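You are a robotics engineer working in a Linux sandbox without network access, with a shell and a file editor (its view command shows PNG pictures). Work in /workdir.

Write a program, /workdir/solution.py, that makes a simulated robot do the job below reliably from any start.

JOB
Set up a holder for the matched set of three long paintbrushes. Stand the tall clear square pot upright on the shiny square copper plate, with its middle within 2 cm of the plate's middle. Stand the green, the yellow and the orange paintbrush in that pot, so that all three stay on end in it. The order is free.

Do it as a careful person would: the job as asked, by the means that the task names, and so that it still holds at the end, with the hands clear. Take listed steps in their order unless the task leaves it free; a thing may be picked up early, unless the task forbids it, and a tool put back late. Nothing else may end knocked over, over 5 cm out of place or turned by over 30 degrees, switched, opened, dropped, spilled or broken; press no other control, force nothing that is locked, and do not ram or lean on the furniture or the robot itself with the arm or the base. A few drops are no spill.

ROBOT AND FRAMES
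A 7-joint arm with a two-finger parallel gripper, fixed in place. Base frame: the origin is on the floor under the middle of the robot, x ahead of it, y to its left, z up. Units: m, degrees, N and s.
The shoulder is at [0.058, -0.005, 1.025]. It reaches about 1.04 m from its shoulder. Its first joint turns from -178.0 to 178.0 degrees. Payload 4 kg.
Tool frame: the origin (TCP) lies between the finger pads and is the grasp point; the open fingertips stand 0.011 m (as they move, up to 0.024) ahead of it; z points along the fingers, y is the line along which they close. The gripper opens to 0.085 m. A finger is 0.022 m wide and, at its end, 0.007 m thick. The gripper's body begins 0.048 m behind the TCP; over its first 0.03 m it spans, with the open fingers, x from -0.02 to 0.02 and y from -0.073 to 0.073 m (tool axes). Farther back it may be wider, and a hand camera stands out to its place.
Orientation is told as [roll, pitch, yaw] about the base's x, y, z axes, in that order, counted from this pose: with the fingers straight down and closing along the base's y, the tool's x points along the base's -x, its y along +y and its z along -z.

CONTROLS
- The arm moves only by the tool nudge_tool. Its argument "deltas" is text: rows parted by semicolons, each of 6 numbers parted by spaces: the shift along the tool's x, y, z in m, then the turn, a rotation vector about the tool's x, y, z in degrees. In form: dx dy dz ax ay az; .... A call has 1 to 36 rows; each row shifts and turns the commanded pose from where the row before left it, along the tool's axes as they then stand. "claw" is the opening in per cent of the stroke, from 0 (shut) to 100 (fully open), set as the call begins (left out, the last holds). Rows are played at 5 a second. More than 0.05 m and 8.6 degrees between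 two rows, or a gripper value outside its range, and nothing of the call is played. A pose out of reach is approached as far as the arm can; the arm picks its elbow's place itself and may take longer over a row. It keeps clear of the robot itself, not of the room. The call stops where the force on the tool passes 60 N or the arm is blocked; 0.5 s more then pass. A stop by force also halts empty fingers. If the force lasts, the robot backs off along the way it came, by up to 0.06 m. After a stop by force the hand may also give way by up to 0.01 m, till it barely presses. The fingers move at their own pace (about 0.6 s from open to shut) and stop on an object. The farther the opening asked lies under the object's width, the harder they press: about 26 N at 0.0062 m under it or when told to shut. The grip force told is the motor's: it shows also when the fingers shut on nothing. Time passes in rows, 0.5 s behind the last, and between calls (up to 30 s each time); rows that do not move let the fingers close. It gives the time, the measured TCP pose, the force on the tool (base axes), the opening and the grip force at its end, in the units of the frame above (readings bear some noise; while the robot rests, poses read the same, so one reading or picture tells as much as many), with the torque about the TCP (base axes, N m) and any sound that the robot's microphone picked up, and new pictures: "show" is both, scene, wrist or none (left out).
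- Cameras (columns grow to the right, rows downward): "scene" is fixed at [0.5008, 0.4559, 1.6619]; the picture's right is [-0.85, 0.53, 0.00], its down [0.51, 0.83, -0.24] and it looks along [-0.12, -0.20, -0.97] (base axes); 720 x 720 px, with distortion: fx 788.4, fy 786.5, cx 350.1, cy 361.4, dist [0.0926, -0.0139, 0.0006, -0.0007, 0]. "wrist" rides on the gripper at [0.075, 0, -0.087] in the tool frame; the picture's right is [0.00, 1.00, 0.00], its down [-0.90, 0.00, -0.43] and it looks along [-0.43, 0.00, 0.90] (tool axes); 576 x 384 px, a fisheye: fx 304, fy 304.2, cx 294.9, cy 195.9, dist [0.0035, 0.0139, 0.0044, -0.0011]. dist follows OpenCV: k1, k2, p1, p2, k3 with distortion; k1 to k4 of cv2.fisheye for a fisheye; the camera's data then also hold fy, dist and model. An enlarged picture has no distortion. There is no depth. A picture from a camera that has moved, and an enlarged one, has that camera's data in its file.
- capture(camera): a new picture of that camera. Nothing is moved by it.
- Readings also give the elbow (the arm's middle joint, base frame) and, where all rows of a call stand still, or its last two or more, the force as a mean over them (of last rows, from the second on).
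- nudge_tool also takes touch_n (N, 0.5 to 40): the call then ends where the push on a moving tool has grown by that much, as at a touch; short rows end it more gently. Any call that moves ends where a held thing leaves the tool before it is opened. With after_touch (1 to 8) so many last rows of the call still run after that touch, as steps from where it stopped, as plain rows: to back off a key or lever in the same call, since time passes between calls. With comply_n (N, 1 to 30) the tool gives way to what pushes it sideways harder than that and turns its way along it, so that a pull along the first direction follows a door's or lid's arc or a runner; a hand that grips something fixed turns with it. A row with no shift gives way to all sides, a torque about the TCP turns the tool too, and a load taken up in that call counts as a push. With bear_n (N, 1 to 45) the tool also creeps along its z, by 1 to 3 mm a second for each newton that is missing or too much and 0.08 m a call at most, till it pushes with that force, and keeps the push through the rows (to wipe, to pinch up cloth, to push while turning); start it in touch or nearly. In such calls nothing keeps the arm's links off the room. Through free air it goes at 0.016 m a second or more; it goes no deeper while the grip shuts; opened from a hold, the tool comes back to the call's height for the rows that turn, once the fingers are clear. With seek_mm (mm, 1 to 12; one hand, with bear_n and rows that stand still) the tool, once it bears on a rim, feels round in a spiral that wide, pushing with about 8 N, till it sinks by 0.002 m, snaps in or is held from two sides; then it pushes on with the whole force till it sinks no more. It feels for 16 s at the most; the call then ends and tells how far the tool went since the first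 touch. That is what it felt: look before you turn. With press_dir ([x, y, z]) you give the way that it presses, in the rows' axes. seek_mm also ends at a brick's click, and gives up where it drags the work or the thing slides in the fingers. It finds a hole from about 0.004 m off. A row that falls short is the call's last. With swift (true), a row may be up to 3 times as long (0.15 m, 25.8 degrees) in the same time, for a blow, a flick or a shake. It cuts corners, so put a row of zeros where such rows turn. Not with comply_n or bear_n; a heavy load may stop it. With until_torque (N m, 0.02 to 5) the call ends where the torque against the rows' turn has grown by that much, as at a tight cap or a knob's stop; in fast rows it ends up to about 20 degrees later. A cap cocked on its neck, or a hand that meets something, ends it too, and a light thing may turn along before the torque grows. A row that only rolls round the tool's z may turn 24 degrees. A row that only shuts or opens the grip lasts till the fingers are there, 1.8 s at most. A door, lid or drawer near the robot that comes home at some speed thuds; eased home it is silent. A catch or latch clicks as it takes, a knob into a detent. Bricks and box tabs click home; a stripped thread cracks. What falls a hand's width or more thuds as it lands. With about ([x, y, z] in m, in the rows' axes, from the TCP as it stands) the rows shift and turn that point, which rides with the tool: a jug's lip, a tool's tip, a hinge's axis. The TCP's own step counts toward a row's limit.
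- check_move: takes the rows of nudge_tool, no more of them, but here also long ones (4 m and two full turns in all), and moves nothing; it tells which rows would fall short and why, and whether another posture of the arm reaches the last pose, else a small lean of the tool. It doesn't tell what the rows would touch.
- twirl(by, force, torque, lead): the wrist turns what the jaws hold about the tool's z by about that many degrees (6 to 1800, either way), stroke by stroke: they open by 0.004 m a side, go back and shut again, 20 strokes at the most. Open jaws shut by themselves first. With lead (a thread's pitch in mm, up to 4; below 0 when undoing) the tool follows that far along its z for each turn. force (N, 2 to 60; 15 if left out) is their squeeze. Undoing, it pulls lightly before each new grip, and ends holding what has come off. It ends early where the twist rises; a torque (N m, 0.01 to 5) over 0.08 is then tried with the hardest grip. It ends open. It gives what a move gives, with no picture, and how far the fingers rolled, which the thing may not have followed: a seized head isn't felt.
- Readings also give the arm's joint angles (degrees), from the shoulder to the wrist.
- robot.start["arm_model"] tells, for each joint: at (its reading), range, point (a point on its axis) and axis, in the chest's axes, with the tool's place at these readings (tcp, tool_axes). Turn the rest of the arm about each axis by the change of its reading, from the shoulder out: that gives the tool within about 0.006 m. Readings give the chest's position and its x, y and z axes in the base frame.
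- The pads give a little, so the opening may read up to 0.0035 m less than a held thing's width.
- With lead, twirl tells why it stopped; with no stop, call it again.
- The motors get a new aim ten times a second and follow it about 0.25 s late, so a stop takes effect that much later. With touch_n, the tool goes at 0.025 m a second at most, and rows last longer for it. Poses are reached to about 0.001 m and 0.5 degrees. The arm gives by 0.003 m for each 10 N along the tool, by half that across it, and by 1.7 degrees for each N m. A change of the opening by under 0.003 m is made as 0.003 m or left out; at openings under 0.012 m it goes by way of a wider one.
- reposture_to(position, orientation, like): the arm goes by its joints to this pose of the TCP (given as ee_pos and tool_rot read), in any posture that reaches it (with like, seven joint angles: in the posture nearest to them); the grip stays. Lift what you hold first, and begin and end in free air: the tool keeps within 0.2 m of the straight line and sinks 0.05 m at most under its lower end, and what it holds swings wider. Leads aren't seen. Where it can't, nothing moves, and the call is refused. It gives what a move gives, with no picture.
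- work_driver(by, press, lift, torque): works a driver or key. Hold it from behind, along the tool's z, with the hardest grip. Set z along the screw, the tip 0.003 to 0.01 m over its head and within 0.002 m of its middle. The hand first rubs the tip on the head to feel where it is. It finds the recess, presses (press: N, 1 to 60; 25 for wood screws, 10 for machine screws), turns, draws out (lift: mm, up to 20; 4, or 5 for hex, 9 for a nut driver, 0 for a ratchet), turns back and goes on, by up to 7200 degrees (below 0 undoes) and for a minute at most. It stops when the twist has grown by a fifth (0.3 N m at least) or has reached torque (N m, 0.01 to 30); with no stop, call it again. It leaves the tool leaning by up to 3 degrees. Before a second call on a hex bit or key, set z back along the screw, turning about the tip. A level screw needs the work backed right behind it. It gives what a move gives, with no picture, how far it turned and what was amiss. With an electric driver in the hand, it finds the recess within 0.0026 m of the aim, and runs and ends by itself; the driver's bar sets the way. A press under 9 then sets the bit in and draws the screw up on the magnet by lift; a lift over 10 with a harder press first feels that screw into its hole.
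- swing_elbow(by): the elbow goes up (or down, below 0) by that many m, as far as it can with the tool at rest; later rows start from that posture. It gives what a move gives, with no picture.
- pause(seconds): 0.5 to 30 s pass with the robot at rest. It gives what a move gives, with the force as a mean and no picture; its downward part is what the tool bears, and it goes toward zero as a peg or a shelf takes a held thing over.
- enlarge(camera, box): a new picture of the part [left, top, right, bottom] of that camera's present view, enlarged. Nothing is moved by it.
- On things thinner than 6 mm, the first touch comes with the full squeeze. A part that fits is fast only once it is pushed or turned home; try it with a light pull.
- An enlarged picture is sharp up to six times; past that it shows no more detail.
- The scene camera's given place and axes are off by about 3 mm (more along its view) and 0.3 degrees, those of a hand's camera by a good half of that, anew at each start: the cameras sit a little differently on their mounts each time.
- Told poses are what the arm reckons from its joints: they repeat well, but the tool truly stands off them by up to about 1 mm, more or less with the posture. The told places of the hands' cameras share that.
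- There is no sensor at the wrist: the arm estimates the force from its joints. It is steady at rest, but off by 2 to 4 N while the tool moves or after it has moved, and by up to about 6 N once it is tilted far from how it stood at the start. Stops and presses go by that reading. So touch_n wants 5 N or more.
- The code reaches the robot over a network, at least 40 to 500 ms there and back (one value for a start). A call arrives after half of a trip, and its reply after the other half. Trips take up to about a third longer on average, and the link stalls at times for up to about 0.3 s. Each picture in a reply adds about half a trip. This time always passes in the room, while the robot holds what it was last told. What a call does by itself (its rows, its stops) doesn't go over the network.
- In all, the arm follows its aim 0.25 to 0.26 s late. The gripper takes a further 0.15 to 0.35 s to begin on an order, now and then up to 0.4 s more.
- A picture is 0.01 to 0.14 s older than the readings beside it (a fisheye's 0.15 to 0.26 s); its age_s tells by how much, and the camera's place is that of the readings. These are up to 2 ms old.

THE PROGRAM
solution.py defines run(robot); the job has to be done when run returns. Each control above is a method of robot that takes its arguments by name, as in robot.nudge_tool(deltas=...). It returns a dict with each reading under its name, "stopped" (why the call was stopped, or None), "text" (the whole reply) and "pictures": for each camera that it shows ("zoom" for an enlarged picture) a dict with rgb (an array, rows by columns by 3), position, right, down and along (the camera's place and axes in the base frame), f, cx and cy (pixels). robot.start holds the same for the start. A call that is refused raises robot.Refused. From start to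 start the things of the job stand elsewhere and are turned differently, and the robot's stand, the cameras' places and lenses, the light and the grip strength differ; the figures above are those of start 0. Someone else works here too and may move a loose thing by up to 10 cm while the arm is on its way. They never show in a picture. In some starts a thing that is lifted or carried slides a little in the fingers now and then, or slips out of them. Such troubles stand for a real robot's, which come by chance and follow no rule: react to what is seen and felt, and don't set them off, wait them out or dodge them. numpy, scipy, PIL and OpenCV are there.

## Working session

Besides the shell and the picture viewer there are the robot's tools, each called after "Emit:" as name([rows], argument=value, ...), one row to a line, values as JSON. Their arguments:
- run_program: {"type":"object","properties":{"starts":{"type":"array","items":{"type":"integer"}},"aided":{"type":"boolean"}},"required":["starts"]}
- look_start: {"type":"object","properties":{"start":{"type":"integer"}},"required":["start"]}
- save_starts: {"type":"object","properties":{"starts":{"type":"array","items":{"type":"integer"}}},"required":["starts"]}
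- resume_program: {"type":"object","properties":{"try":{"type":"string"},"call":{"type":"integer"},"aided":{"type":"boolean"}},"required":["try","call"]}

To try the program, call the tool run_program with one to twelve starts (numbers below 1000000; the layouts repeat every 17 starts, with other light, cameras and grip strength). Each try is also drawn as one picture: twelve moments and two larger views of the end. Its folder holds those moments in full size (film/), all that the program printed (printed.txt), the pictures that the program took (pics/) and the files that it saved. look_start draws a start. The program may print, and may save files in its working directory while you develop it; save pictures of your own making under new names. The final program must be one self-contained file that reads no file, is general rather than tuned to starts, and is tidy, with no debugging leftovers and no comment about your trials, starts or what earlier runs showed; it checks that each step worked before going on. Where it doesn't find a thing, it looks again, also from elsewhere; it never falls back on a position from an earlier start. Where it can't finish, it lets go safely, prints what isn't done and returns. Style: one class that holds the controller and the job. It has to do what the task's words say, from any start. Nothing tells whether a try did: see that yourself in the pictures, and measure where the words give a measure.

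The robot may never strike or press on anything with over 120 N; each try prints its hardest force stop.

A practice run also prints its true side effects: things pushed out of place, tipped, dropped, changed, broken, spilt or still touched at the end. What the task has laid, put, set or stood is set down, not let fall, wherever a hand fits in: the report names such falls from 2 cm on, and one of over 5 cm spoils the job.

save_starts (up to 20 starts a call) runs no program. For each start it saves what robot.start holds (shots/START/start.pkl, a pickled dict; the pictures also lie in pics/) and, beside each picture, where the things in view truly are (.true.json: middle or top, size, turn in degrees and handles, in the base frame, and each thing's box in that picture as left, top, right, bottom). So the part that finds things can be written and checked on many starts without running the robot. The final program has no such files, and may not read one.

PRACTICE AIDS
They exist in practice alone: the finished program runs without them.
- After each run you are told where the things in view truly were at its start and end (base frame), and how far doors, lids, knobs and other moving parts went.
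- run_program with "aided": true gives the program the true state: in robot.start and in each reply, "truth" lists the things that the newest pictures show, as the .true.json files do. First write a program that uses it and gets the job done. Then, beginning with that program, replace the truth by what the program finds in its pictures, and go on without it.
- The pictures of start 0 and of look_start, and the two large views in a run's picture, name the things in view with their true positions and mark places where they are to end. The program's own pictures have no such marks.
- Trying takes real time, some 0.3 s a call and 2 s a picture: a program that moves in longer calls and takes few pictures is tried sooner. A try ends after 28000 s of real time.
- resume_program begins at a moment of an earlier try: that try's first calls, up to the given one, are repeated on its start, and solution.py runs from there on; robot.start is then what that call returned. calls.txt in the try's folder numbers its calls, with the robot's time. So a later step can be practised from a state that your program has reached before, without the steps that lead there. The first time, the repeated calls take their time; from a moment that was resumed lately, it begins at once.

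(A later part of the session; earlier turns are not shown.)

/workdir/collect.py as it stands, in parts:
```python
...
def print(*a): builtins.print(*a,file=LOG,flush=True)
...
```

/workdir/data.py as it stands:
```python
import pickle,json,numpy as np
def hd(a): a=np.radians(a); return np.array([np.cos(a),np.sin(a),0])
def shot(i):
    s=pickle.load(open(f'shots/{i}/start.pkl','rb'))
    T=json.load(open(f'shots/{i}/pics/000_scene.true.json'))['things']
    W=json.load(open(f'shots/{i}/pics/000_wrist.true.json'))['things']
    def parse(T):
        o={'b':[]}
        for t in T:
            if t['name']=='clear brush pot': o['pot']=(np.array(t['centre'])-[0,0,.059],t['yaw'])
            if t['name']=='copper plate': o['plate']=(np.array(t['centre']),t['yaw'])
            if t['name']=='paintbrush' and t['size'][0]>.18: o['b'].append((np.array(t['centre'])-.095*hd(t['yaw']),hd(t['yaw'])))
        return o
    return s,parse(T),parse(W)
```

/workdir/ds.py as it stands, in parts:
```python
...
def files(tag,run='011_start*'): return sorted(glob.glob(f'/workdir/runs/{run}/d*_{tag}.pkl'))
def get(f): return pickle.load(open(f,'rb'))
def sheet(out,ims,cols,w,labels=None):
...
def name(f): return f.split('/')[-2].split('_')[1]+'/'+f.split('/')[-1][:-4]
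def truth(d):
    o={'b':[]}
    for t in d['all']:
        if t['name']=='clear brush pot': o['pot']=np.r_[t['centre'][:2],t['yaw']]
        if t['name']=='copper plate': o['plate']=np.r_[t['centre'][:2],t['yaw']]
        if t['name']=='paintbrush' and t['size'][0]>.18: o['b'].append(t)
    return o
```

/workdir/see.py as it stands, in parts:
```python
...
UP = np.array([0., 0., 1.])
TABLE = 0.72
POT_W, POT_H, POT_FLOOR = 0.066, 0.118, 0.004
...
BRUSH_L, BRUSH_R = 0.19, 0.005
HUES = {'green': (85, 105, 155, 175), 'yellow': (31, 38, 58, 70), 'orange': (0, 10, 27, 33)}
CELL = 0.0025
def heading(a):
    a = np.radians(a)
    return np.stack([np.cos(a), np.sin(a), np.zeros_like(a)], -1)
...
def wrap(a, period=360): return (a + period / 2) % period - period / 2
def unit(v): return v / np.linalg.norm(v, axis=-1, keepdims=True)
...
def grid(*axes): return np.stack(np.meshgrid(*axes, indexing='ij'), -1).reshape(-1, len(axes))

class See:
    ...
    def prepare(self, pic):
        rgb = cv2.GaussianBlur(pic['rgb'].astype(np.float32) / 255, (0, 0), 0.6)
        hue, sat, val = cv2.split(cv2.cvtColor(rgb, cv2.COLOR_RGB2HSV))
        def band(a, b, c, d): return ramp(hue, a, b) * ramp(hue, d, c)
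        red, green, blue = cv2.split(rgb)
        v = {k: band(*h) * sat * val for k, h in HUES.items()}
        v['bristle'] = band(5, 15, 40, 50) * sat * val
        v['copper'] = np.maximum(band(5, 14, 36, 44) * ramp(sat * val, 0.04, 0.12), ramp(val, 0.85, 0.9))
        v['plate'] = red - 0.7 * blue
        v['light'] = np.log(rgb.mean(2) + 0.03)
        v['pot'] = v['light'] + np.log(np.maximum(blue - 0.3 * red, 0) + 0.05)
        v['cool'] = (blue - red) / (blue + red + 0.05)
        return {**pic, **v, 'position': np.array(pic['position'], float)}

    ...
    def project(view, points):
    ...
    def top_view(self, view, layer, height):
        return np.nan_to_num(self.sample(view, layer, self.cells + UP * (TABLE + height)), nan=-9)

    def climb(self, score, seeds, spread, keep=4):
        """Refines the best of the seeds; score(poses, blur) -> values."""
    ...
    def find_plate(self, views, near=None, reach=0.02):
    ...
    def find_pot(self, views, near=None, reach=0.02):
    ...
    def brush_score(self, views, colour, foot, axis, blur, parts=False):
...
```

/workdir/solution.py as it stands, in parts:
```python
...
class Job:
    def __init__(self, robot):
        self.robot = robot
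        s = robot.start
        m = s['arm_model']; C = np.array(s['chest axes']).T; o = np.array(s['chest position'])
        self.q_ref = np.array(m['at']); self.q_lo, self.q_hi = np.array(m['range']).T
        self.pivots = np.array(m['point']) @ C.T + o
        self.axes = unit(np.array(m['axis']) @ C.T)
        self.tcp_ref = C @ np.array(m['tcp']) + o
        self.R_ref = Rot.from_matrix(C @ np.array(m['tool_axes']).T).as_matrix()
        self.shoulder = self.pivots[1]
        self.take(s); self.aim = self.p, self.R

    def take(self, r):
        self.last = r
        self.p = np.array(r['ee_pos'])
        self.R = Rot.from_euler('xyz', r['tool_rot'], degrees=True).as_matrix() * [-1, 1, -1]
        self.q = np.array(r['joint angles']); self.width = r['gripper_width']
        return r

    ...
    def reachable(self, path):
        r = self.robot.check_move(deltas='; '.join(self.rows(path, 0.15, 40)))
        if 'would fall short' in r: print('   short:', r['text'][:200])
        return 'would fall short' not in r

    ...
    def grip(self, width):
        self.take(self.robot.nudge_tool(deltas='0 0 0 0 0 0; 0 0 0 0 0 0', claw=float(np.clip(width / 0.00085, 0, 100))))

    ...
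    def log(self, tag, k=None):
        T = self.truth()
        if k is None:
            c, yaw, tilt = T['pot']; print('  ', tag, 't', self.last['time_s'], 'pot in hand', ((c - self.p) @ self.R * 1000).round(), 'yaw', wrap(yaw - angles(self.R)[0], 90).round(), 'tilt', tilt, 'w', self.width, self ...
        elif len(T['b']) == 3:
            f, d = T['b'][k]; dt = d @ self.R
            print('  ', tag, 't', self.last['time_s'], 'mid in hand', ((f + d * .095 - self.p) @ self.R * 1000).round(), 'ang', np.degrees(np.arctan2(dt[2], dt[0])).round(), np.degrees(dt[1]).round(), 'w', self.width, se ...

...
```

```bash
cd /workdir && python3 - <<'E'
s=open('see.py').read()
s=s.replace("        def band(a, b, c, d)","        hue = wrap(hue)\n        def band(a, b, c, d)")
s=s.replace("'orange': (0, 10, 27, 33)","'orange': (-10, 4, 27, 33)").replace("band(5, 14, 36, 44)","band(-20, -5, 36, 44)").replace("red - 0.7 * blue","red - 0.9 * blue")
s+='''
    def find_standing(self, views, colour, pot, inside=True):
        def pose(X):
            foot = np.c_[X[:, :2], np.full(len(X), TABLE + 0.006)]
            return foot, unit(np.c_[X[:, 2:], np.full(len(X), TABLE + POT_H)] - foot)
        t = np.linspace(-1, 1, 7)
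        square = grid(t, t) @ heading(pot[2] + np.array([0, 90]))[:, :2]
        rim = square[np.abs(grid(t, t)).max(1) == 1]
        if inside: feet, rim = square * 0.027, rim * 0.025
        else: feet, rim = grid(*[np.arange(-0.15, 0.151, 0.012)] * 2), rim * 0.038
        seeds = np.c_[np.repeat(feet, len(rim), 0), np.tile(rim, (len(feet), 1))] + np.tile(pot[:2], 2)
        x, score = self.climb(lambda X, b: self.brush_score(views, colour, *pose(X), b), seeds, [0.005, 0.005, 0.003, 0.003])
        foot, axis = pose(x[None])
        return foot[0], axis[0], score
'''
open('see.py','w').write(s)
E
cat > t4.py <<'E'
from see import *
from ds import *
import time
S=See()
for f in files('inspect'):
    d=get(f); T=truth(d); w,s=(S.prepare(d['pics'][c]) for c in ('wrist','scene'))
    pw,_=S.find_pot([w],near=T['pot']); ps,_=S.find_pot([s],near=T['pot']); s['position'][:2]+=T['pot'][:2]-ps[:2]
    pot,psc=S.find_pot([w,s],near=T['pot']); pl,lsc=S.find_plate([w,s],near=T['pot'])
    o=['pot %.2f(%.0f) pl %.2f(%.0f) n%d'%(psc,np.linalg.norm((pot-T['pot'])[:2])*1000,lsc,np.linalg.norm((pl-T['pot'])[:2])*1000,sum(t['centre'][2]>.78 for t in T['b']))]; t0=time.time()
    for c in HUES:
        foot,axis,sc=S.find_standing([w,s],c,pot); m=foot+axis*.095
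        e=min(np.linalg.norm(m-t['centre']) for t in T['b'])
        F=heading(pot[2]+np.array([0,90]))[:,:2]
        o.append('%s %.2f [%.2f %.2f] e%.0f foot%s'%(c[0],sc,*[S.brush_score([v],c,foot[None],axis[None],1)[0] for v in (w,s)],e*1000,(F@(foot[:2]-pot[:2])*1000).round().astype(int)))
    print(name(f)[5:],' | '.join(o),'%.1fs'%(time.time()-t0))
o=[]
for f in files('pothover'):
    d=get(f); T=truth(d); w=S.prepare(d['pics']['wrist']); o.append(S.find_plate([w],near=T['pot'],reach=.012)[1])
print('no plate',np.round(o,2),'plate',np.round([S.find_plate([S.prepare(get(f)['pics']['wrist'])],near=truth(get(f))['pot'])[1] for f in files('potset')],2))
E
python3 t4.py
```

```text
13/d17_inspect pot 0.61(1) pl 0.58(1) n1 | g 0.18 [0.17 0.18] e23 foot[-34 -14] | y 0.17 [0.18 0.17] e21 foot[-30 -15] | o 0.41 [0.36 0.44] e4 foot[17 -3] 0.8s
13/d28_inspect pot 0.60(0) pl 0.66(2) n2 | g 0.57 [0.65 0.47] e4 foot[ 1 -1] | y 0.22 [0.11 0.30] e7 foot[ 9 13] | o 0.42 [0.37 0.46] e3 foot[16 -5] 0.7s
14/d15_inspect pot 0.61(1) pl 0.54(1) n1 | g 0.21 [0.21 0.21] e14 foot[14 -2] | y 0.44 [0.32 0.56] e2 foot[-13 -17] | o 0.34 [0.02 0.65] e41 foot[-22  19] 0.8s
14/d22_inspect pot 0.59(1) pl 0.51(1) n2 | g 0.52 [0.57 0.46] e3 foot[ 12 -22] | y 0.49 [0.43 0.55] e3 foot[-16 -12] | o 0.38 [0.20 0.55] e9 foot[ -5 -22] 0.7s
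14/d29_inspect pot 0.70(0) pl 0.55(1) n3 | g 0.55 [0.62 0.48] e6 foot[ 12 -15] | y 0.51 [0.41 0.60] e4 foot[-16 -13] | o 0.69 [0.68 0.69] e2 foot[ -2 -29] 0.7s
15/d13_inspect pot 0.68(1) pl 0.59(2) n1 | g 0.22 [0.23 0.22] e3 foot[-18 -26] | y 0.21 [0.22 0.19] e16 foot[17 -9] | o 0.75 [0.74 0.75] e1 foot[-12 -26] 0.7s
15/d20_inspect pot 0.65(1) pl 0.54(2) n2 | g 0.21 [0.23 0.20] e2 foot[-12 -24] | y 0.61 [0.61 0.59] e10 foot[16  3] | o 0.74 [0.75 0.73] e1 foot[-13 -25] 0.7s
15/d27_inspect pot 0.69(0) pl 0.51(2) n3 | g 0.73 [0.82 0.63] e14 foot[ 2 15] | y 0.81 [0.83 0.78] e14 foot[21 15] | o 0.72 [0.75 0.70] e1 foot[-13 -24] 0.7s
16/d13_inspect pot 0.65(1) pl 0.47(1) n1 | g 0.23 [0.22 0.24] e2 foot[-12 -23] | y 0.64 [0.58 0.69] e3 foot[-11 -21] | o 0.31 [0.32 0.29] e5 foot[-12 -17] 0.7s
16/d20_inspect pot 0.59(1) pl 0.43(2) n2 | g 0.69 [0.69 0.68] e18 foot[13 27] | y 0.74 [0.73 0.75] e18 foot[-25  27] | o 0.30 [0.37 0.21] e3 foot[-15 -23] 0.7s
18/d17_inspect pot 0.60(1) pl 0.55(2) n1 | g 0.21 [0.21 0.20] e8 foot[ -4 -16] | y 0.74 [0.60 0.88] e6 foot[ 12 -14] | o 0.37 [0.09 0.61] e22 foot[28 22] 0.7s
18/d28_inspect pot 0.60(1) pl 0.51(1) n2 | g 0.21 [0.22 0.19] e8 foot[ 27 -18] | y 0.78 [0.68 0.88] e7 foot[ 12 -12] | o 0.73 [0.86 0.59] e16 foot[-1 29] 0.7s
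25/d13_inspect pot 0.44(1) pl 0.35(2) n1 | g 0.54 [0.64 0.43] e5 foot[-12 -23] | y 0.17 [0.13 0.21] e14 foot[  9 -34] | o 0.18 [0.14 0.21] e5 foot[ -9 -34] 0.7s
25/d20_inspect pot 0.43(2) pl 0.39(1) n2 | g 0.53 [0.63 0.42] e5 foot[-16 -21] | y 0.19 [0.17 0.20] e4 foot[  1 -22] | o 0.60 [0.62 0.57] e5 foot[ 12 -18] 0.7s
25/d27_inspect pot 0.36(6) pl 0.32(1) n3 | g 0.51 [0.62 0.39] e6 foot[-16 -25] | y 0.63 [0.68 0.58] e9 foot[ 0 -1] | o 0.57 [0.61 0.51] e7 foot[ 13 -22] 0.7s
no plate [0.07 0.06 0.08 0.12 0.36 0.26] plate [0.56 0.35 0.77 0.66 0.6  0.55]
```

```bash
cd /workdir && cat >> see.py <<'E'

    def find_held(self, views, colour, p, R, guess=None):
        """(swing in degrees, length from the foot to the pads, depth of the axis between the pads)"""
        def pose(X):
            axis = heading(-X[:, 0])[:, [0, 2, 1]]
            foot = np.c_[np.zeros((len(X), 2)), X[:, 2]] - axis * X[:, 1:2]
            return p + foot @ R.T, axis @ R.T
        def score(X, blur):
            return self.brush_score(views, colour, *pose(X), blur) - 0.01 * ((X[:, 2] - 0.0205) / 0.002) ** 2
        seeds = grid(np.arange(-30, 150, 2), np.arange(0.12, 0.185, 0.003), [0.0205])
        return self.climb(score, seeds, [2, 0.002, 0.001])
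E
cat > t5.py <<'E'
from see import *
from ds import *
S=See()
for f in files('lift')+files('carry'):
    d=get(f); T=truth(d)
    if d['width']<.003: continue
    t=min(T['b'],key=lambda t:np.linalg.norm(t['centre']-d['p'])); m=(t['centre']-d['p'])@d['R']
    a=np.degrees(np.arctan2(m[2]-.0205,-m[0])); s=.095+np.hypot(m[0],m[2]-.0205)
    w,z,sc=(S.prepare(d['pics'][c]) for c in ('wrist','zoom','scene'))
    sv=files('survey',f.split('/')[-2])[0]; d0=get(sv); P=truth(d0)['plate']; x,_=S.find_plate([S.prepare(d0['pics']['scene'])],near=P); sc['position'][:2]+=P[:2]-x[:2]
    c=max(HUES,key=lambda c:np.nanmean(w[c][280:330,290:298]))
    o=[]
    for V in ([w],[z],[w,sc]):
        x,q=S.find_held(V,c,d['p'],d['R']); o.append('%.2f da%5.1f ds%5.1f z%4.1f'%(q,x[0]-a,(x[1]-s)*1000,x[2]*1000))
    print(name(f)[5:].ljust(13),c[0],'a%3.0f s%3.0f w%.1f'%(a,s*1000,d['width']*1000),' | '.join(o))
E
python3 t5.py
```

```text
13/d10_lift   o a  0 s152 w8.4 0.88 da  5.6 ds -0.8 z19.5 | 0.91 da  5.6 ds -0.4 z19.3 | 0.83 da  0.3 ds  0.1 z18.8
13/d14_lift   o a  9 s154 w5.9 0.73 da  2.6 ds -1.4 z19.6 | 0.69 da  2.3 ds -4.2 z18.2 | 0.70 da -2.5 ds  0.4 z19.3
13/d21_lift   g a 31 s164 w9.2 0.92 da -3.7 ds -8.4 z20.2 | 0.94 da -3.8 ds -8.1 z20.2 | 0.78 da -4.1 ds -6.9 z20.6
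13/d25_lift   g a 17 s163 w8.8 0.89 da -2.3 ds -5.2 z20.1 | 0.92 da -2.8 ds -4.6 z19.8 | 0.76 da -4.2 ds -3.7 z19.0
14/d12_lift   y a -0 s160 w6.0 0.61 da 77.9 ds  4.3 z20.7 | 0.69 da 77.7 ds -4.7 z20.6 | 0.47 da  1.1 ds-44.3 z20.8
14/d19_lift   g a  9 s153 w8.3 0.94 da -0.5 ds -1.7 z20.2 | 0.96 da -0.4 ds -0.5 z20.4 | 0.88 da -1.0 ds  0.4 z21.4
14/d26_lift   o a 17 s153 w8.3 0.38 da 70.2 ds -3.7 z20.8 | 0.77 da -0.2 ds -4.0 z15.1 | 0.61 da -3.7 ds  0.3 z20.2
15/d10_lift   o a  0 s153 w8.4 0.84 da  5.6 ds -0.7 z19.7 | 0.48 da -2.9 ds  0.8 z19.3 | 0.77 da  4.4 ds -0.3 z20.1
15/d17_lift   y a  9 s152 w8.4 0.96 da -1.3 ds  0.1 z20.0 | 0.98 da -2.0 ds  0.4 z20.6 | 0.74 da -1.4 ds  0.3 z20.4
15/d24_lift   g a 18 s153 w8.4 0.90 da -4.0 ds -0.7 z19.8 | 0.88 da -4.3 ds -0.3 z20.1 | 0.72 da -3.6 ds -0.8 z20.0
16/d10_lift   y a  1 s152 w8.6 0.86 da  6.8 ds -1.7 z19.8 | 0.94 da  8.2 ds -0.8 z19.9 | 0.74 da  6.3 ds -0.3 z20.4
16/d17_lift   g a  9 s152 w8.6 0.86 da -3.1 ds -0.8 z19.8 | 0.88 da -3.0 ds -1.1 z20.0 | 0.77 da -3.3 ds  0.6 z20.9
16/d24_lift   o a 17 s153 w8.6 0.90 da -2.4 ds -2.5 z19.9 | 0.82 da -2.7 ds -3.0 z18.4 | 0.66 da -2.5 ds -2.1 z20.4
18/d14_lift   y a  8 s154 w8.5 0.95 da  0.1 ds -3.3 z20.7 | 0.47 da-15.0 ds -2.0 z19.3 | 0.79 da -1.9 ds -2.6 z19.6
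18/d25_lift   o a 18 s153 w8.5 0.87 da  2.3 ds -7.5 z20.5 | 0.85 da -1.2 ds -6.7 z20.1 | 0.71 da -3.8 ds -4.5 z19.5
25/d10_lift   g a  1 s154 w8.4 0.52 da -1.1 ds -3.9 z17.6 | 0.32 da -2.3 ds -3.9 z16.9 | 0.59 da -2.0 ds -1.0 z19.7
25/d17_lift   o a  9 s154 w8.4 0.95 da -1.3 ds -2.2 z19.8 | 0.94 da -1.7 ds -1.4 z20.1 | 0.91 da -1.7 ds -1.2 z21.4
25/d24_lift   y a 10 s153 w8.4 0.93 da -2.0 ds -2.7 z20.2 | 0.81 da -6.2 ds -2.3 z19.7 | 0.78 da -1.7 ds -1.4 z21.3
13/d15_carry  o a 11 s154 w5.5 0.66 da 74.6 ds -0.5 z20.5 | 0.67 da 72.8 ds -0.9 z20.5 | 0.54 da -2.1 ds  1.0 z22.2
13/d26_carry  g a 20 s162 w8.8 0.93 da -2.5 ds -8.1 z20.3 | 0.95 da -2.7 ds -7.5 z19.8 | 0.66 da -2.3 ds -4.6 z23.1
14/d13_carry  y a  0 s160 w6.0 0.73 da  6.4 ds -2.0 z21.3 | 0.62 da  6.2 ds -2.6 z20.1 | 0.58 da  2.2 ds -3.1 z18.5
14/d20_carry  g a  9 s153 w8.3 0.94 da -0.7 ds -2.6 z20.3 | 0.95 da -0.8 ds -2.2 z20.4 | 0.77 da -2.3 ds -0.4 z22.8
14/d27_carry  o a 17 s154 w8.3 0.91 da -1.9 ds -3.1 z20.0 | 0.96 da -1.9 ds -2.4 z20.1 | 0.77 da -2.6 ds -1.3 z22.7
15/d11_carry  o a  0 s152 w8.4 0.71 da  7.0 ds  6.6 z20.1 | 0.79 da  3.3 ds  0.6 z19.3 | 0.48 da  6.1 ds  1.0 z20.0
15/d18_carry  y a  9 s152 w8.4 0.82 da -1.5 ds  1.5 z20.3 | 0.86 da -2.3 ds  0.4 z20.4 | 0.46 da -1.5 ds  1.6 z20.2
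15/d25_carry  g a 17 s153 w8.4 0.87 da -3.5 ds -1.5 z20.4 | 0.71 da -5.1 ds -3.7 z18.7 | 0.52 da -3.3 ds -1.9 z19.5
16/d11_carry  y a  1 s152 w8.6 0.78 da  6.9 ds  2.3 z20.1 | 0.76 da  5.4 ds -0.2 z20.2 | 0.45 da  5.7 ds  0.2 z21.5
16/d18_carry  g a  9 s152 w8.6 0.93 da -0.3 ds -1.7 z20.2 | 0.90 da -1.9 ds -0.4 z20.3 | 0.59 da -0.6 ds -2.7 z20.4
18/d15_carry  y a  9 s154 w8.5 0.93 da -0.3 ds -4.1 z20.0 | 0.91 da -0.7 ds -4.0 z20.1 | 0.66 da -0.9 ds -4.9 z20.8
18/d26_carry  o a 17 s153 w8.5 0.85 da -1.3 ds -4.9 z19.7 | 0.86 da -1.3 ds -4.7 z19.6 | 0.70 da  5.9 ds-10.1 z19.3
25/d11_carry  g a  2 s154 w8.4 0.34 da -3.2 ds -1.9 z19.0 | 0.18 da -3.0 ds -2.7 z18.2 | 0.36 da -2.6 ds  1.3 z23.0
25/d18_carry  o a 10 s155 w8.4 0.81 da -2.7 ds -4.3 z20.2 | 0.90 da -3.1 ds -3.5 z20.4 | 0.58 da -4.2 ds -2.1 z23.9
25/d25_carry  y a 12 s155 w8.4 0.52 da -7.1 ds -3.4 z18.4 | 0.73 da -4.2 ds -6.3 z19.3 | 0.36 da -3.9 ds -1.2 z22.9
```

```bash
cd /workdir && cat > t6.py <<'E'
from see import *
from data import shot
from ds import sheet
S=See(); ims=[];lab=[]
for i in list(range(0,57,2))[:28]:
    s,T,W=shot(i); v=S.prepare(s['pictures']['scene'])
    cool,light=(cv2.medianBlur(S.top_view(v,l,0),3) for l in ('cool','light'))
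    near=np.zeros(cool.shape,bool)
    for f,d in T['b']: near|=np.linalg.norm((S.cells-(f+.095*d))[...,:2],axis=2)<.04
    c0,l0=np.median(cool[near]),np.median(light[near])
    bare=((cv2.medianBlur(cool,5)>c0-0.11)&(light<l0+0.5)&(light>-8)).astype(np.uint8)
    n,lbl,st,_=cv2.connectedComponentsWithStats(cv2.morphologyEx(bare,cv2.MORPH_OPEN,np.ones((9,9))))
    big=(lbl==1+st[1:,4].argmax()).astype(np.uint8)
    hull=cv2.convexHull(cv2.findNonZero(big))
    rgb=cv2.remap(v['rgb'],S.project(v,S.cells+UP*TABLE),None,cv2.INTER_LINEAR).copy()
    rgb[bare>0]=rgb[bare>0]*[1,1,1]+np.array([0,60,0]); cv2.polylines(rgb,[hull],True,(255,0,0),2)
    ims.append(np.ascontiguousarray(rgb[440:800,340:720][::-1,::-1])); lab.append('%d %.2f'%(i,c0))
sheet('v/m3.png',ims,7,270,lab)
E
python3 t6.py
```

```text
(no output)
```

View /workdir/v/m3.png

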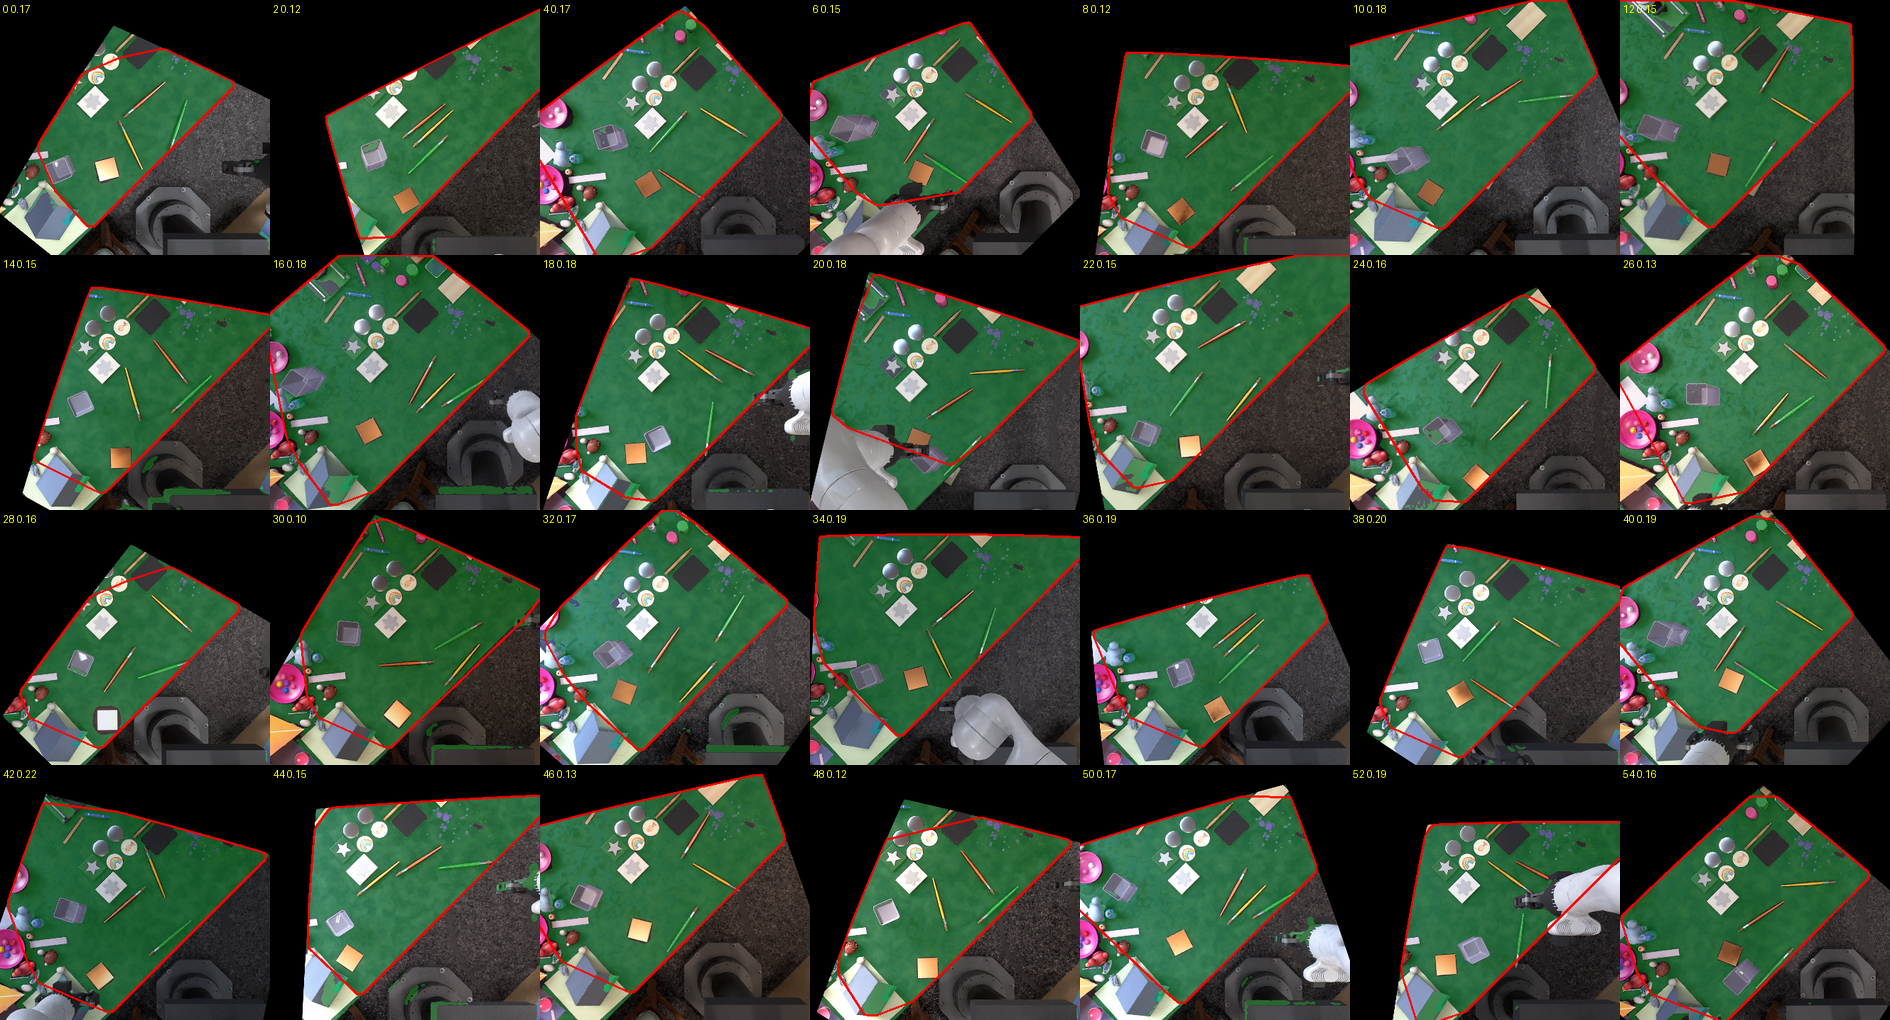

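```bash
cd /workdir && cat > job.py <<'E'
"""Stands the clear pot on the copper plate and the three paintbrushes, bristles up, in the pot.

Every round begins with a fresh look at the table and does the next thing that is still open, so a
thing that was moved or has slipped is simply found and taken again. Things are found by fitting
their known shapes to the pictures. Units are metres and degrees. A pose is (position, rotation
matrix) of the tool; a thing on the table is (x, y, yaw) of its middle.
"""
import itertools

import cv2
import numpy as np
from scipy.spatial.transform import Rotation

UP = np.array([0.0, 0.0, 1.0])
TABLE = 0.72
POT_W, POT_H, POT_FLOOR = 0.066, 0.118, 0.004
PLATE_W, PLATE_H = 0.070, 0.002
BRUSH_L, BRUSH_R, HANDLE_END, FERRULE_END = 0.19, 0.005, 0.1445, 0.167
BRUSH_PROFILE = ([0, 0.01, 0.04, 0.08, 0.11, 0.14, 0.176, 0.19],
                 [0.0022, 0.0028, 0.0035, 0.0043, 0.0048, 0.0044, 0.0045, 0.002])
HUES = {'green': (85, 105, 155, 175), 'yellow': (31, 38, 58, 70), 'orange': (-10, 4, 27, 33)}

FULL_OPENING, BRUSH_OPENING = 0.085, 0.019
FINGERTIP = 0.0238      # how far the shut fingers reach past the tool's origin
CARRY_LIFT = 0.018      # clears flat things, yet keeps a slip harmless
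TRAVEL_Z = 1.02         # the empty hand crosses the table at this height
ON_PLATE = 0.012        # the pot is set again if it is farther than this from the plate's middle
CELL = 0.0025           # grid of the top views
ROUNDS = 24


def heading(yaw):
    yaw = np.radians(yaw)
    return np.stack([np.cos(yaw), np.sin(yaw), np.zeros_like(yaw)], -1)


def azimuth(v):
    return np.degrees(np.arctan2(v[..., 1], v[..., 0]))


def wrap(angle, period=360):
    return (angle + period / 2) % period - period / 2


def unit(v):
    return v / np.linalg.norm(v, axis=-1, keepdims=True)


def ramp(x, zero, one):
    return np.clip((x - zero) / (one - zero), 0, 1)


def grid(*axes):
    return np.stack(np.meshgrid(*axes, indexing='ij'), -1).reshape(-1, len(axes))


def apart(a, b):
    """Distance as seen from above."""
    return np.linalg.norm(a[..., :2] - b[..., :2], axis=-1)


def above(thing, height=0.0):
    """The point at that height over the table, at a thing's place."""
    return np.concatenate([thing[..., :2], np.full_like(thing[..., :1], TABLE + height)], -1)


def shifted(pose, shift):
    return pose[0] + shift, pose[1]


def attitude(yaw, tilt=0, roll=0):
    """Tool axes with the fingers down and x along yaw; tilt raises the fingers toward yaw."""
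    return Rotation.from_euler('ZYX', [yaw, -tilt, roll], degrees=True).as_matrix() * [1, -1, -1]


def angles(R):
    """The inverse of attitude."""
    return Rotation.from_matrix(R * [1, -1, -1]).as_euler('ZYX', degrees=True) * [1, -1, 1]


def require(condition, setback):
    if not condition:
        raise RuntimeError(setback)


class BrushHolderJob:
    def __init__(self, robot):
        self.robot = robot
        start, model = robot.start, robot.start['arm_model']
        chest, origin = np.array(start['chest axes']).T, np.array(start['chest position'])
        self.joint_zero, self.joint_range = np.array(model['at']), np.array(model['range'], float)
        self.joint_points = np.array(model['point']) @ chest.T + origin
        self.joint_axes = unit(np.array(model['axis']) @ chest.T)
        self.zero_pose = (chest @ np.array(model['tcp']) + origin,
                          Rotation.from_matrix(chest @ np.array(model['tool_axes']).T).as_matrix())
        self.shoulder = self.joint_points[1]
        self.read(start)

        scene = start['pictures']['scene']
        eye, along = np.array(scene['position']), np.array(scene['along'])
        self.work_bearing = self.bearing(eye + along * (TABLE - eye[2]) / along[2])
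        self.ticks = np.arange(-1, 1, CELL)
        self.cells = grid(self.ticks, self.ticks, [TABLE]).reshape(len(self.ticks), -1, 3)
        self.random = np.random.default_rng(0)

        self.scene_shift = np.zeros(3)  # corrects the scene camera's told place
        self.views = []                 # this round's pictures of the whole table
        self.room = self.margin = None  # maps: distance to the nearest thing, and to the table's edge
        self.pot = self.plate = None
        self.just_set = False
        self.standing = {}              # colour: (foot, axis) of the brushes in the pot
        self.tried = []                 # (colour, place, grasp) of the brush grasps so far
        self.rest_height = None         # the tool's height at which what it holds rests on the table
        self.way_back = []              # poses that bring what it holds low and level again
        self.undone = ['the pot is not on the plate', 'the brushes are not in the pot']

    # ------------------------------------------------------------------ the arm

    def read(self, reply):
        R = Rotation.from_euler('xyz', reply['tool_rot'], degrees=True).as_matrix() * [-1, 1, -1]
        self.pose = np.array(reply['ee_pos']), R
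        self.joints, self.width = np.array(reply['joint angles']), reply['gripper_width']
        return reply['stopped'] if 'stopped' in reply else None

    def bearing(self, point):
        return azimuth(point[:2] - self.shoulder[:2])

    def forward(self, joints):
        """Tool positions and rotations, and the joints' points and axes, for rows of joint angles."""
        R, shift, points, axes = np.tile(np.eye(3), (len(joints), 1, 1)), 0, [], []
        for angle, point, axis in zip((joints - self.joint_zero).T, self.joint_points, self.joint_axes):
            points.append(R @ point + shift)
            axes.append(R @ axis)
            R = R @ Rotation.from_rotvec(angle[:, None] * axis, degrees=True).as_matrix()
            shift = points[-1] - R @ point
        return R @ self.zero_pose[0] + shift, R @ self.zero_pose[1], np.stack(points, 1), np.stack(axes, 1)

    def posture(self, pose):
        """Elbow-up joint angles for a pose, or None if there are none."""
        bearing = self.bearing(pose[0])
        twist = wrap(angles(pose[1])[0] - bearing)
        low, high = (self.joint_range + [6, -6]).T
        low[1], high[1], low[3] = -10, 85, 12
        q = np.array([[bearing + side, 45, 1.4 * side, 75, 0, 55, roll]
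                      for side in (0, -35, 35) for roll in (twist, twist - 360 * np.sign(twist))])
        for _ in range(40):
            q = np.clip(q, low, high)
            p, R, points, axes = self.forward(q)
            error = np.hstack([pose[0] - p, 0.3 * Rotation.from_matrix(pose[1] @ R.transpose(0, 2, 1)).as_rotvec()])
            J = np.concatenate([np.cross(axes, p[:, None] - points), 0.3 * axes], 2)
            for _ in range(2):  # the second pass leaves out joints that push against their limits
                step = np.degrees(J @ np.linalg.solve(J.transpose(0, 2, 1) @ J + 2e-4 * np.eye(6), error[..., None]))[..., 0]
                J = J * (((q > low) | (step > 0)) & ((q < high) | (step < 0)))[..., None]
            q = q + step / np.maximum(1, np.abs(step).max(1, keepdims=True) / 20)
        q = np.clip(q, low, high)[np.linalg.norm(error, axis=1) < 5e-4]
        return min(q, key=lambda a: abs(a[2]) + 0.3 * abs(a[4]) + 0.1 * abs(a[6] - 60), default=None)

    def in_reach(self, *poses):
        return all(self.posture(pose) is not None for pose in poses)

    @staticmethod
    def subdivide(path, step, turn):
        poses = [path[0]]
        for p, R in path[1:]:
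            p0, R0 = poses[-1]
            spin = Rotation.from_matrix(R0.T @ R).as_rotvec(degrees=True)
            n = int(np.ceil(max(np.linalg.norm(p - p0) / step, np.linalg.norm(spin) / turn, 1)))
            poses += [(p0 + (p - p0) * t, R0 @ Rotation.from_rotvec(spin * t, degrees=True).as_matrix())
                      for t in np.arange(1, n + 1) / n]
        return poses

    def rows(self, path, step, turn):
        poses = self.subdivide([self.pose, *path], step, turn)
        deltas = [np.r_[R0.T @ (p - p0), Rotation.from_matrix(R0.T @ R).as_rotvec(degrees=True)]
                  for (p0, R0), (p, R) in zip(poses, poses[1:])]
        return [' '.join(f'{value:.6f}' for value in row) for row in deltas]

    def can_follow(self, path):
        rows = self.rows(path, 0.2, 40)[:36]
        return 'would fall short' not in self.robot.check_move(deltas='; '.join(rows))

    def play(self, rows, **options):
        for i in range(0, len(rows), 36):
            stop = self.read(self.robot.nudge_tool(deltas='; '.join(rows[i:i + 36]), **options))
            if stop:
                return stop
        return None

    def move(self, path, step=0.025):
        """Moves through free air and checks that the tool arrived."""
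        stop = self.play(self.rows([*path, path[-1]], step, 7))
        require(not stop, stop)
        require(np.linalg.norm(self.pose[0] - path[-1][0]) < 0.01, 'the arm fell short of its goal')

    def feel(self, path, step=0.005):
        """Moves slowly, ending at a touch; tells how far the tool is from the goal."""
        self.play(self.rows(path, step, 3), touch_n=7)
        return np.linalg.norm(self.pose[0] - path[-1][0])

    def grip(self, opening):
        self.play(['0 0 0 0 0 0'] * 2, claw=float(np.clip(100 * opening / FULL_OPENING, 0, 100)))

    def turn_to(self, pose):
        """The change of yaw that leads to a pose without winding the last joint to its stop."""
        twist = wrap(angles(self.pose[1])[0] - self.bearing(self.pose[0]))
        if abs(self.joints[6]) > 90:
            twist = self.joints[6] + wrap(twist - self.joints[6])
        bearing = self.bearing(pose[0])
        return wrap(angles(pose[1])[0] - bearing) - twist + wrap(bearing - self.bearing(self.pose[0]))

    @staticmethod
    def sweep(start, goal, pivot, turn=None):
        """Poses that turn from start to goal while the point pivot (tool axes) goes straight."""
        first, last = angles(start[1]), angles(goal[1])
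        change = last - first
        change[0] = wrap(change[0]) if turn is None else turn + wrap(change[0] - turn)
        n = int(np.ceil(max(abs(change[0]) / 25, abs(change[1]) / 15, 1)))
        a, b = start[0] + start[1] @ pivot, goal[0] + goal[1] @ pivot
        turned = [(t, attitude(*(first + change * t))) for t in np.arange(1, n + 1) / n]
        return [(a + (b - a) * t - R @ pivot, R) for t, R in turned]

    def aloft(self, pose, height=TRAVEL_Z):
        """The pose raised to that height, and drawn in if the arm is too short for it."""
        p, R = np.r_[pose[0][:2], max(height, pose[0][2])], pose[1]
        for _ in range(30):
            if np.linalg.norm(p - 0.31 * R[:, 2] - self.shoulder) > 0.70:
                p = p - 0.01 * heading(self.bearing(p))
        return p, R

    def travel(self, goal):
        """Takes the empty hand to a pose by way of the travel height, in a tidy posture."""
        if self.pose[0][2] < TRAVEL_Z - 0.01:
            back = shifted(self.pose, -0.04 * self.pose[1][:, 2])
            self.play(self.rows([back, self.aloft(back)], 0.025, 7))
            require(self.pose[0][2] > TRAVEL_Z - 0.05, 'the hand could not be raised')
        over = self.aloft(goal)
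        joints = self.posture(over)
        try:
            require(joints is not None, 'no posture')
            orientation = Rotation.from_matrix(over[1] * [-1, 1, -1]).as_euler('xyz', degrees=True)
            self.read(self.robot.reposture_to(position=over[0].tolist(), orientation=orientation.tolist(),
                                              like=joints.tolist()))
        except (RuntimeError, self.robot.Refused):
            self.move(self.sweep(self.pose, over, np.zeros(3), self.turn_to(over)), 0.04)
        self.move([over, goal], 0.03)

    def park(self):
        """Takes the hand to the side, out of the scene camera's sight of the things."""
        self.travel((0.42 * heading(-10) + UP * TRAVEL_Z, attitude(40)))

    def clearance(self, path, opening, held=None):
        """How near the hand, and a held brush (foot and axis in tool axes), come to the pot and its brushes."""
        h = opening / 2
        boxes = np.array([  # from and to in x, |y| and z: fingers, links, body, wrist and cameras
            [-0.011, 0.011, h, h + 0.007, -0.014, 0.024], [-0.011, 0.011, h, h + 0.013, -0.014, 0.019],
            [-0.014, 0.014, h, min(h + 0.04, 0.073), -0.036, -0.012], [-0.02, 0.02, h, 0.073, -0.096, -0.034],
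            [-0.02, 0.02, 0, 0.045, -0.1, -0.048], [-0.039, 0.039, 0, 0.039, -0.32, -0.099],
            [-0.055, 0, 0, 0.025, -0.124, -0.084], [0.066, 0.101, 0, 0.015, -0.118, -0.082],
            [0, 0.082, 0, 0.048, -0.175, -0.112]])
        walls = grid(*[np.linspace(-POT_W / 2, POT_W / 2, 7)] * 2, np.linspace(0, POT_H + PLATE_H, 10))
        walls = walls[np.abs(walls[:, :2]).max(1) > 0.49 * POT_W]
        points = np.vstack([above(self.pot) + walls @ Rotation.from_euler('z', -self.pot[2], degrees=True).as_matrix()]
                           + [foot + axis * np.linspace(0, BRUSH_L, 32)[:, None] for foot, axis in self.standing.values()])
        radius = np.where(np.arange(len(points)) < len(walls), 0, 0.004)
        least = 1.0
        for p, R in self.subdivide(path, 0.012, 8):
            local = (points - p) @ R
            folded = np.c_[local[:, 0], np.abs(local[:, 1]), local[:, 2]][:, None]
            outside = np.maximum(np.maximum(boxes[:, 0::2] - folded, folded - boxes[:, 1::2]), 0)
            distance = np.linalg.norm(outside, axis=2).min(1)
            if held is not None:
                along = np.clip((local - held[0]) @ held[1], 0, BRUSH_L)[:, None]
                distance = np.minimum(distance, np.linalg.norm(local - held[0] - along * held[1], axis=1) - 0.004)
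            least = min(least, (distance - radius).min())
        return least

    # ------------------------------------------------------------------ the pictures

    def look(self, camera):
        picture = self.robot.capture(camera=camera)['pictures'][camera]
        return self.prepare(picture, self.scene_shift if camera == 'scene' else 0)

    @staticmethod
    def prepare(picture, shift):
        """A picture's camera data together with the colour layers that the fits use."""
        rgb = cv2.GaussianBlur(picture['rgb'].astype(np.float32) / 255, (0, 0), 0.6)
        red, _, blue = cv2.split(rgb)
        hue, saturation, value = cv2.split(cv2.cvtColor(rgb, cv2.COLOR_RGB2HSV))
        hue, chroma, light = wrap(hue), saturation * value, np.log(rgb.mean(2) + 0.03)

        def band(a, b, c, d):
            return ramp(hue, a, b) * ramp(hue, d, c)

        return {**picture, 'position': np.array(picture['position']) + shift,
                **{colour: band(*hues) * chroma for colour, hues in HUES.items()},
                'bristle': band(5, 15, 40, 50) * chroma,
                'copper': np.maximum(band(-20, -5, 36, 44) * ramp(chroma, 0.04, 0.12), ramp(value, 0.85, 0.9)),
                'warm': red - 0.9 * blue,
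                'cool': (blue - red) / (blue + red + 0.05),
                'light': light,
                'milky': light + np.log(np.maximum(blue - 0.3 * red, 0) + 0.05)}

    @staticmethod
    def project(view, points):
        axes = np.float32([view['right'], view['down'], view['along']])
        x, y, z = np.moveaxis(np.float32(points - view['position']) @ axes.T, -1, 0)
        k = np.float32(view['dist'])
        if view['model'] == 'fisheye':
            r = np.hypot(x, y) + 1e-9
            angle = np.arctan2(r, z)
            scale = angle / r * np.polyval([k[3], k[2], k[1], k[0], 1], angle * angle)
        else:
            z = np.maximum(z, 1e-3)
            scale = np.polyval([k[4], k[1], k[0], 1], np.minimum((x * x + y * y) / (z * z), 1.5)) / z
        return np.float32(np.stack([x * scale * view['f'] + view['cx'], y * scale * view['fy'] + view['cy']], -1))

    def sample(self, view, layer, points):
        """A layer's values where the points show; NaN outside the picture."""
        pixels = self.project(view, points).reshape(len(points), -1, 2)
        return cv2.remap(view[layer], pixels, None, cv2.INTER_LINEAR, borderValue=np.nan).reshape(points.shape[:-1])

    def top_view(self, view, layer, height=0.0):
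        return np.nan_to_num(self.sample(view, layer, self.cells + UP * height), nan=-9)

    def on_map(self, chart, points):
        i = np.clip(np.rint((points[..., :2] - self.ticks[0]) / CELL).astype(int), 0, len(self.ticks) - 1)
        return chart[i[..., 0], i[..., 1]]

    def map_table(self, view, things):
        """Maps the bare table, learning its colour from around the given things."""
        cool, light = (cv2.medianBlur(self.top_view(view, layer), 3) for layer in ('cool', 'light'))
        near = np.any([apart(self.cells, thing) < 0.07 for thing in things], 0) & (light > -9)
        require(near.any(), 'the table is not seen')
        bare = np.uint8((cv2.medianBlur(cool, 5) > np.median(cool[near]) - 0.11) & (light < np.median(light[near]) + 0.5))
        _, labels, stats, _ = cv2.connectedComponentsWithStats(cv2.morphologyEx(bare, cv2.MORPH_OPEN, np.ones((9, 9))))
        require(len(stats) > 1, 'the table is not seen')
        outline = cv2.convexHull(cv2.findNonZero(np.uint8(labels == 1 + stats[1:, cv2.CC_STAT_AREA].argmax())))
        table = cv2.fillConvexPoly(np.zeros_like(bare), outline, 1)
        self.margin = cv2.distanceTransform(table, cv2.DIST_L2, 3) * CELL
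        self.room = cv2.distanceTransform(bare | np.uint8(self.margin < 0.01), cv2.DIST_L2, 3) * CELL

    def fit(self, score, seeds, spread):
        """Refines the best few seeds of score(rows, blur); gives the best row and its score."""
        if not len(seeds):
            return None, 0.0
        rough = np.concatenate([score(seeds[i:i + 2000], 2.0) for i in range(0, len(seeds), 2000)])
        best = []
        for _ in range(4):
            best.append(seeds[rough.argmax()])
            rough[(np.abs(seeds - best[-1]) < 3 * np.array(spread)).all(1)] = -9
        best = np.array(best)
        for size in np.geomspace(1, 0.04, 16):
            trials = best[:, None] + np.vstack([np.zeros(len(spread)), self.random.normal(0, spread, (47, len(spread))) * size])
            values = score(trials.reshape(-1, len(spread)), 1 + size).reshape(len(best), -1)
            best = trials[np.arange(len(best)), values.argmax(1)]
        return best[values.max(1).argmax()], float(values.max())

    def box_edges(self, view, boxes, width, low, high, blur):
        """For upright square boxes: points on the top, bottom and upright edges, a step across each edge
        away from the box, and the length with which each edge shows in the outline."""
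        half, middle = width / 2, above(boxes, (low + high) / 2)[:, None]
        out = heading(boxes[:, 2:3] + 90 * np.arange(4))
        side, rise = np.roll(out, -1, 1), np.zeros_like(out) + UP * (high - low) / 2
        facing = (out * (view['position'] - middle)).sum(2) > half
        centres = np.concatenate([out * half + rise, out * half - rise, (out + side) * (half - 0.0012)], 1)
        spans = np.concatenate([side * half, side * half, rise], 1)
        in_outline = np.concatenate([~facing, facing, facing != np.roll(facing, -1, 1)], 1)
        rays = middle + centres - view['position']
        across = np.cross(spans, unit(rays))
        lengths = np.linalg.norm(across, axis=2) + 1e-9
        gap = blur * np.maximum(0.001, 1.3 * np.linalg.norm(rays, axis=2) / view['f'])
        across *= (np.where((across * centres).sum(2) < 0, -gap, gap) / lengths)[..., None]
        points = (middle + centres)[:, :, None] + spans[:, :, None] * np.linspace(-0.8, 0.8, 8)[:, None]
        return points, across[:, :, None], in_outline * lengths

    def contrast(self, view, layer, points, across, scale):
        inner, outer = self.sample(view, layer, points - across), self.sample(view, layer, points + across)
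        return np.nan_to_num(np.tanh((inner - outer) / scale)).mean(2)

    def pot_score(self, view, pots, blur):
        """The pot is milkier than what lies around it, and its rim is a light line."""
        points, across, lengths = self.box_edges(view, pots, POT_W, 0, POT_H, blur)
        outline = (self.contrast(view, 'milky', points, across, 0.6) * lengths).sum(1) / lengths.sum(1)
        half_wall = unit(across[:, :4]) * 0.0015
        inner, rim, outer = (self.sample(view, 'light', points[:, :4] - half_wall + k * (across[:, :4] + half_wall))
                             for k in (-1, 0, 1))
        return 0.75 * outline + 0.25 * np.nan_to_num(np.tanh((rim - np.maximum(inner, outer)) / 0.1)).mean((1, 2))

    def plate_score(self, view, plates, blur):
        """The plate is copper-coloured, or glares, right up to all its four edges."""
        points, across, _ = self.box_edges(view, plates, PLATE_W, PLATE_H / 2, PLATE_H, blur)
        edges = self.contrast(view, 'warm', points[:, :4], across[:, :4], 0.12)
        inside = 0.75 * points[:, :4] + 0.25 * above(plates, PLATE_H)[:, None, None]
        copper = np.nan_to_num(self.sample(view, 'copper', inside)).mean((1, 2))
        return 0.5 * edges.mean(1) + 0.2 * edges.min(1) + 0.3 * copper

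    def brush_score(self, view, colour, feet, axes, blur, least_shown=0.8):
        """A brush is a tapered line of its colour, then a colourless ferrule, then tan bristles."""
        s = np.arange(-0.009, 0.2, 0.003)
        handle, hair = (s > 0) & (s < HANDLE_END), (s > FERRULE_END) & (s < BRUSH_L)
        ferrule, radius = (s > HANDLE_END) & (s < FERRULE_END), np.interp(s, *BRUSH_PROFILE)
        line = feet[:, None] + axes[:, None] * s[:, None]
        rays = line - view['position']
        gap = blur * np.maximum(np.linalg.norm(rays, axis=2) / view['f'], 0.001) + (blur - 1) * 0.002
        offsets = np.stack([0 * gap + 0.55 * radius, gap + radius], 2)
        sideways = unit(np.cross(axes, rays[:, 0]))[:, None, None]
        points = line[:, :, None] + sideways * np.concatenate([offsets, -offsets], 2)[..., None]

        def ridge(layer, part, faintest):
            values = self.sample(view, layer, points)
            shown = np.isfinite(values[:, part]).all(2).sum(1)
            values = np.nan_to_num(values)
            inner, outer = values[..., 0::2].sum(2), values[..., 1::2].sum(2)
            strength = np.maximum(0.8 * inner[:, part].sum(1) / np.maximum(shown, 1), faintest)
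            return np.clip((inner - outer) / strength[:, None], -1, 1) / np.maximum(shown, least_shown * part.sum())[:, None]

        paint, tan = ridge(colour, handle, 0.15), ridge('bristle', hair, 0.15)
        shaft = paint[:, handle].sum(1) - np.abs(paint[:, ferrule | (s < 0)]).sum(1)
        head = tan[:, hair].sum(1) - np.maximum(tan[:, ferrule | (s > BRUSH_L)], 0).sum(1)
        return shaft * (0.7 + 0.3 * np.maximum(head, -1))

    def box_seeds(self, mask, near, reach):
        """Places and turns for a square: around near, or else wherever the mask has a fitting patch."""
        if near is None:
            depth = cv2.distanceTransform(np.uint8(mask()), cv2.DIST_L2, 3)[::2, ::2] * CELL
            places = self.cells[::2, ::2, :2][(depth > 0.016) & (depth < 0.055)]
        else:
            places = near[:2] + grid(*[np.arange(-reach, reach + 0.001, 0.004)] * 2)
        return np.c_[np.repeat(places, 9, 0), np.tile(np.arange(0, 90, 10), len(places))]

    def find_plate(self, view, near=None, reach=0.02):
        seeds = self.box_seeds(lambda: self.top_view(view, 'copper', PLATE_H) > 0.3, near, reach)
        return self.fit(lambda rows, blur: self.plate_score(view, rows, blur), seeds, [0.003, 0.003, 5])

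    def find_pot(self, view, near=None, reach=0.02):
        def lighter_than_the_table():
            light = self.top_view(view, 'light', POT_H / 2)
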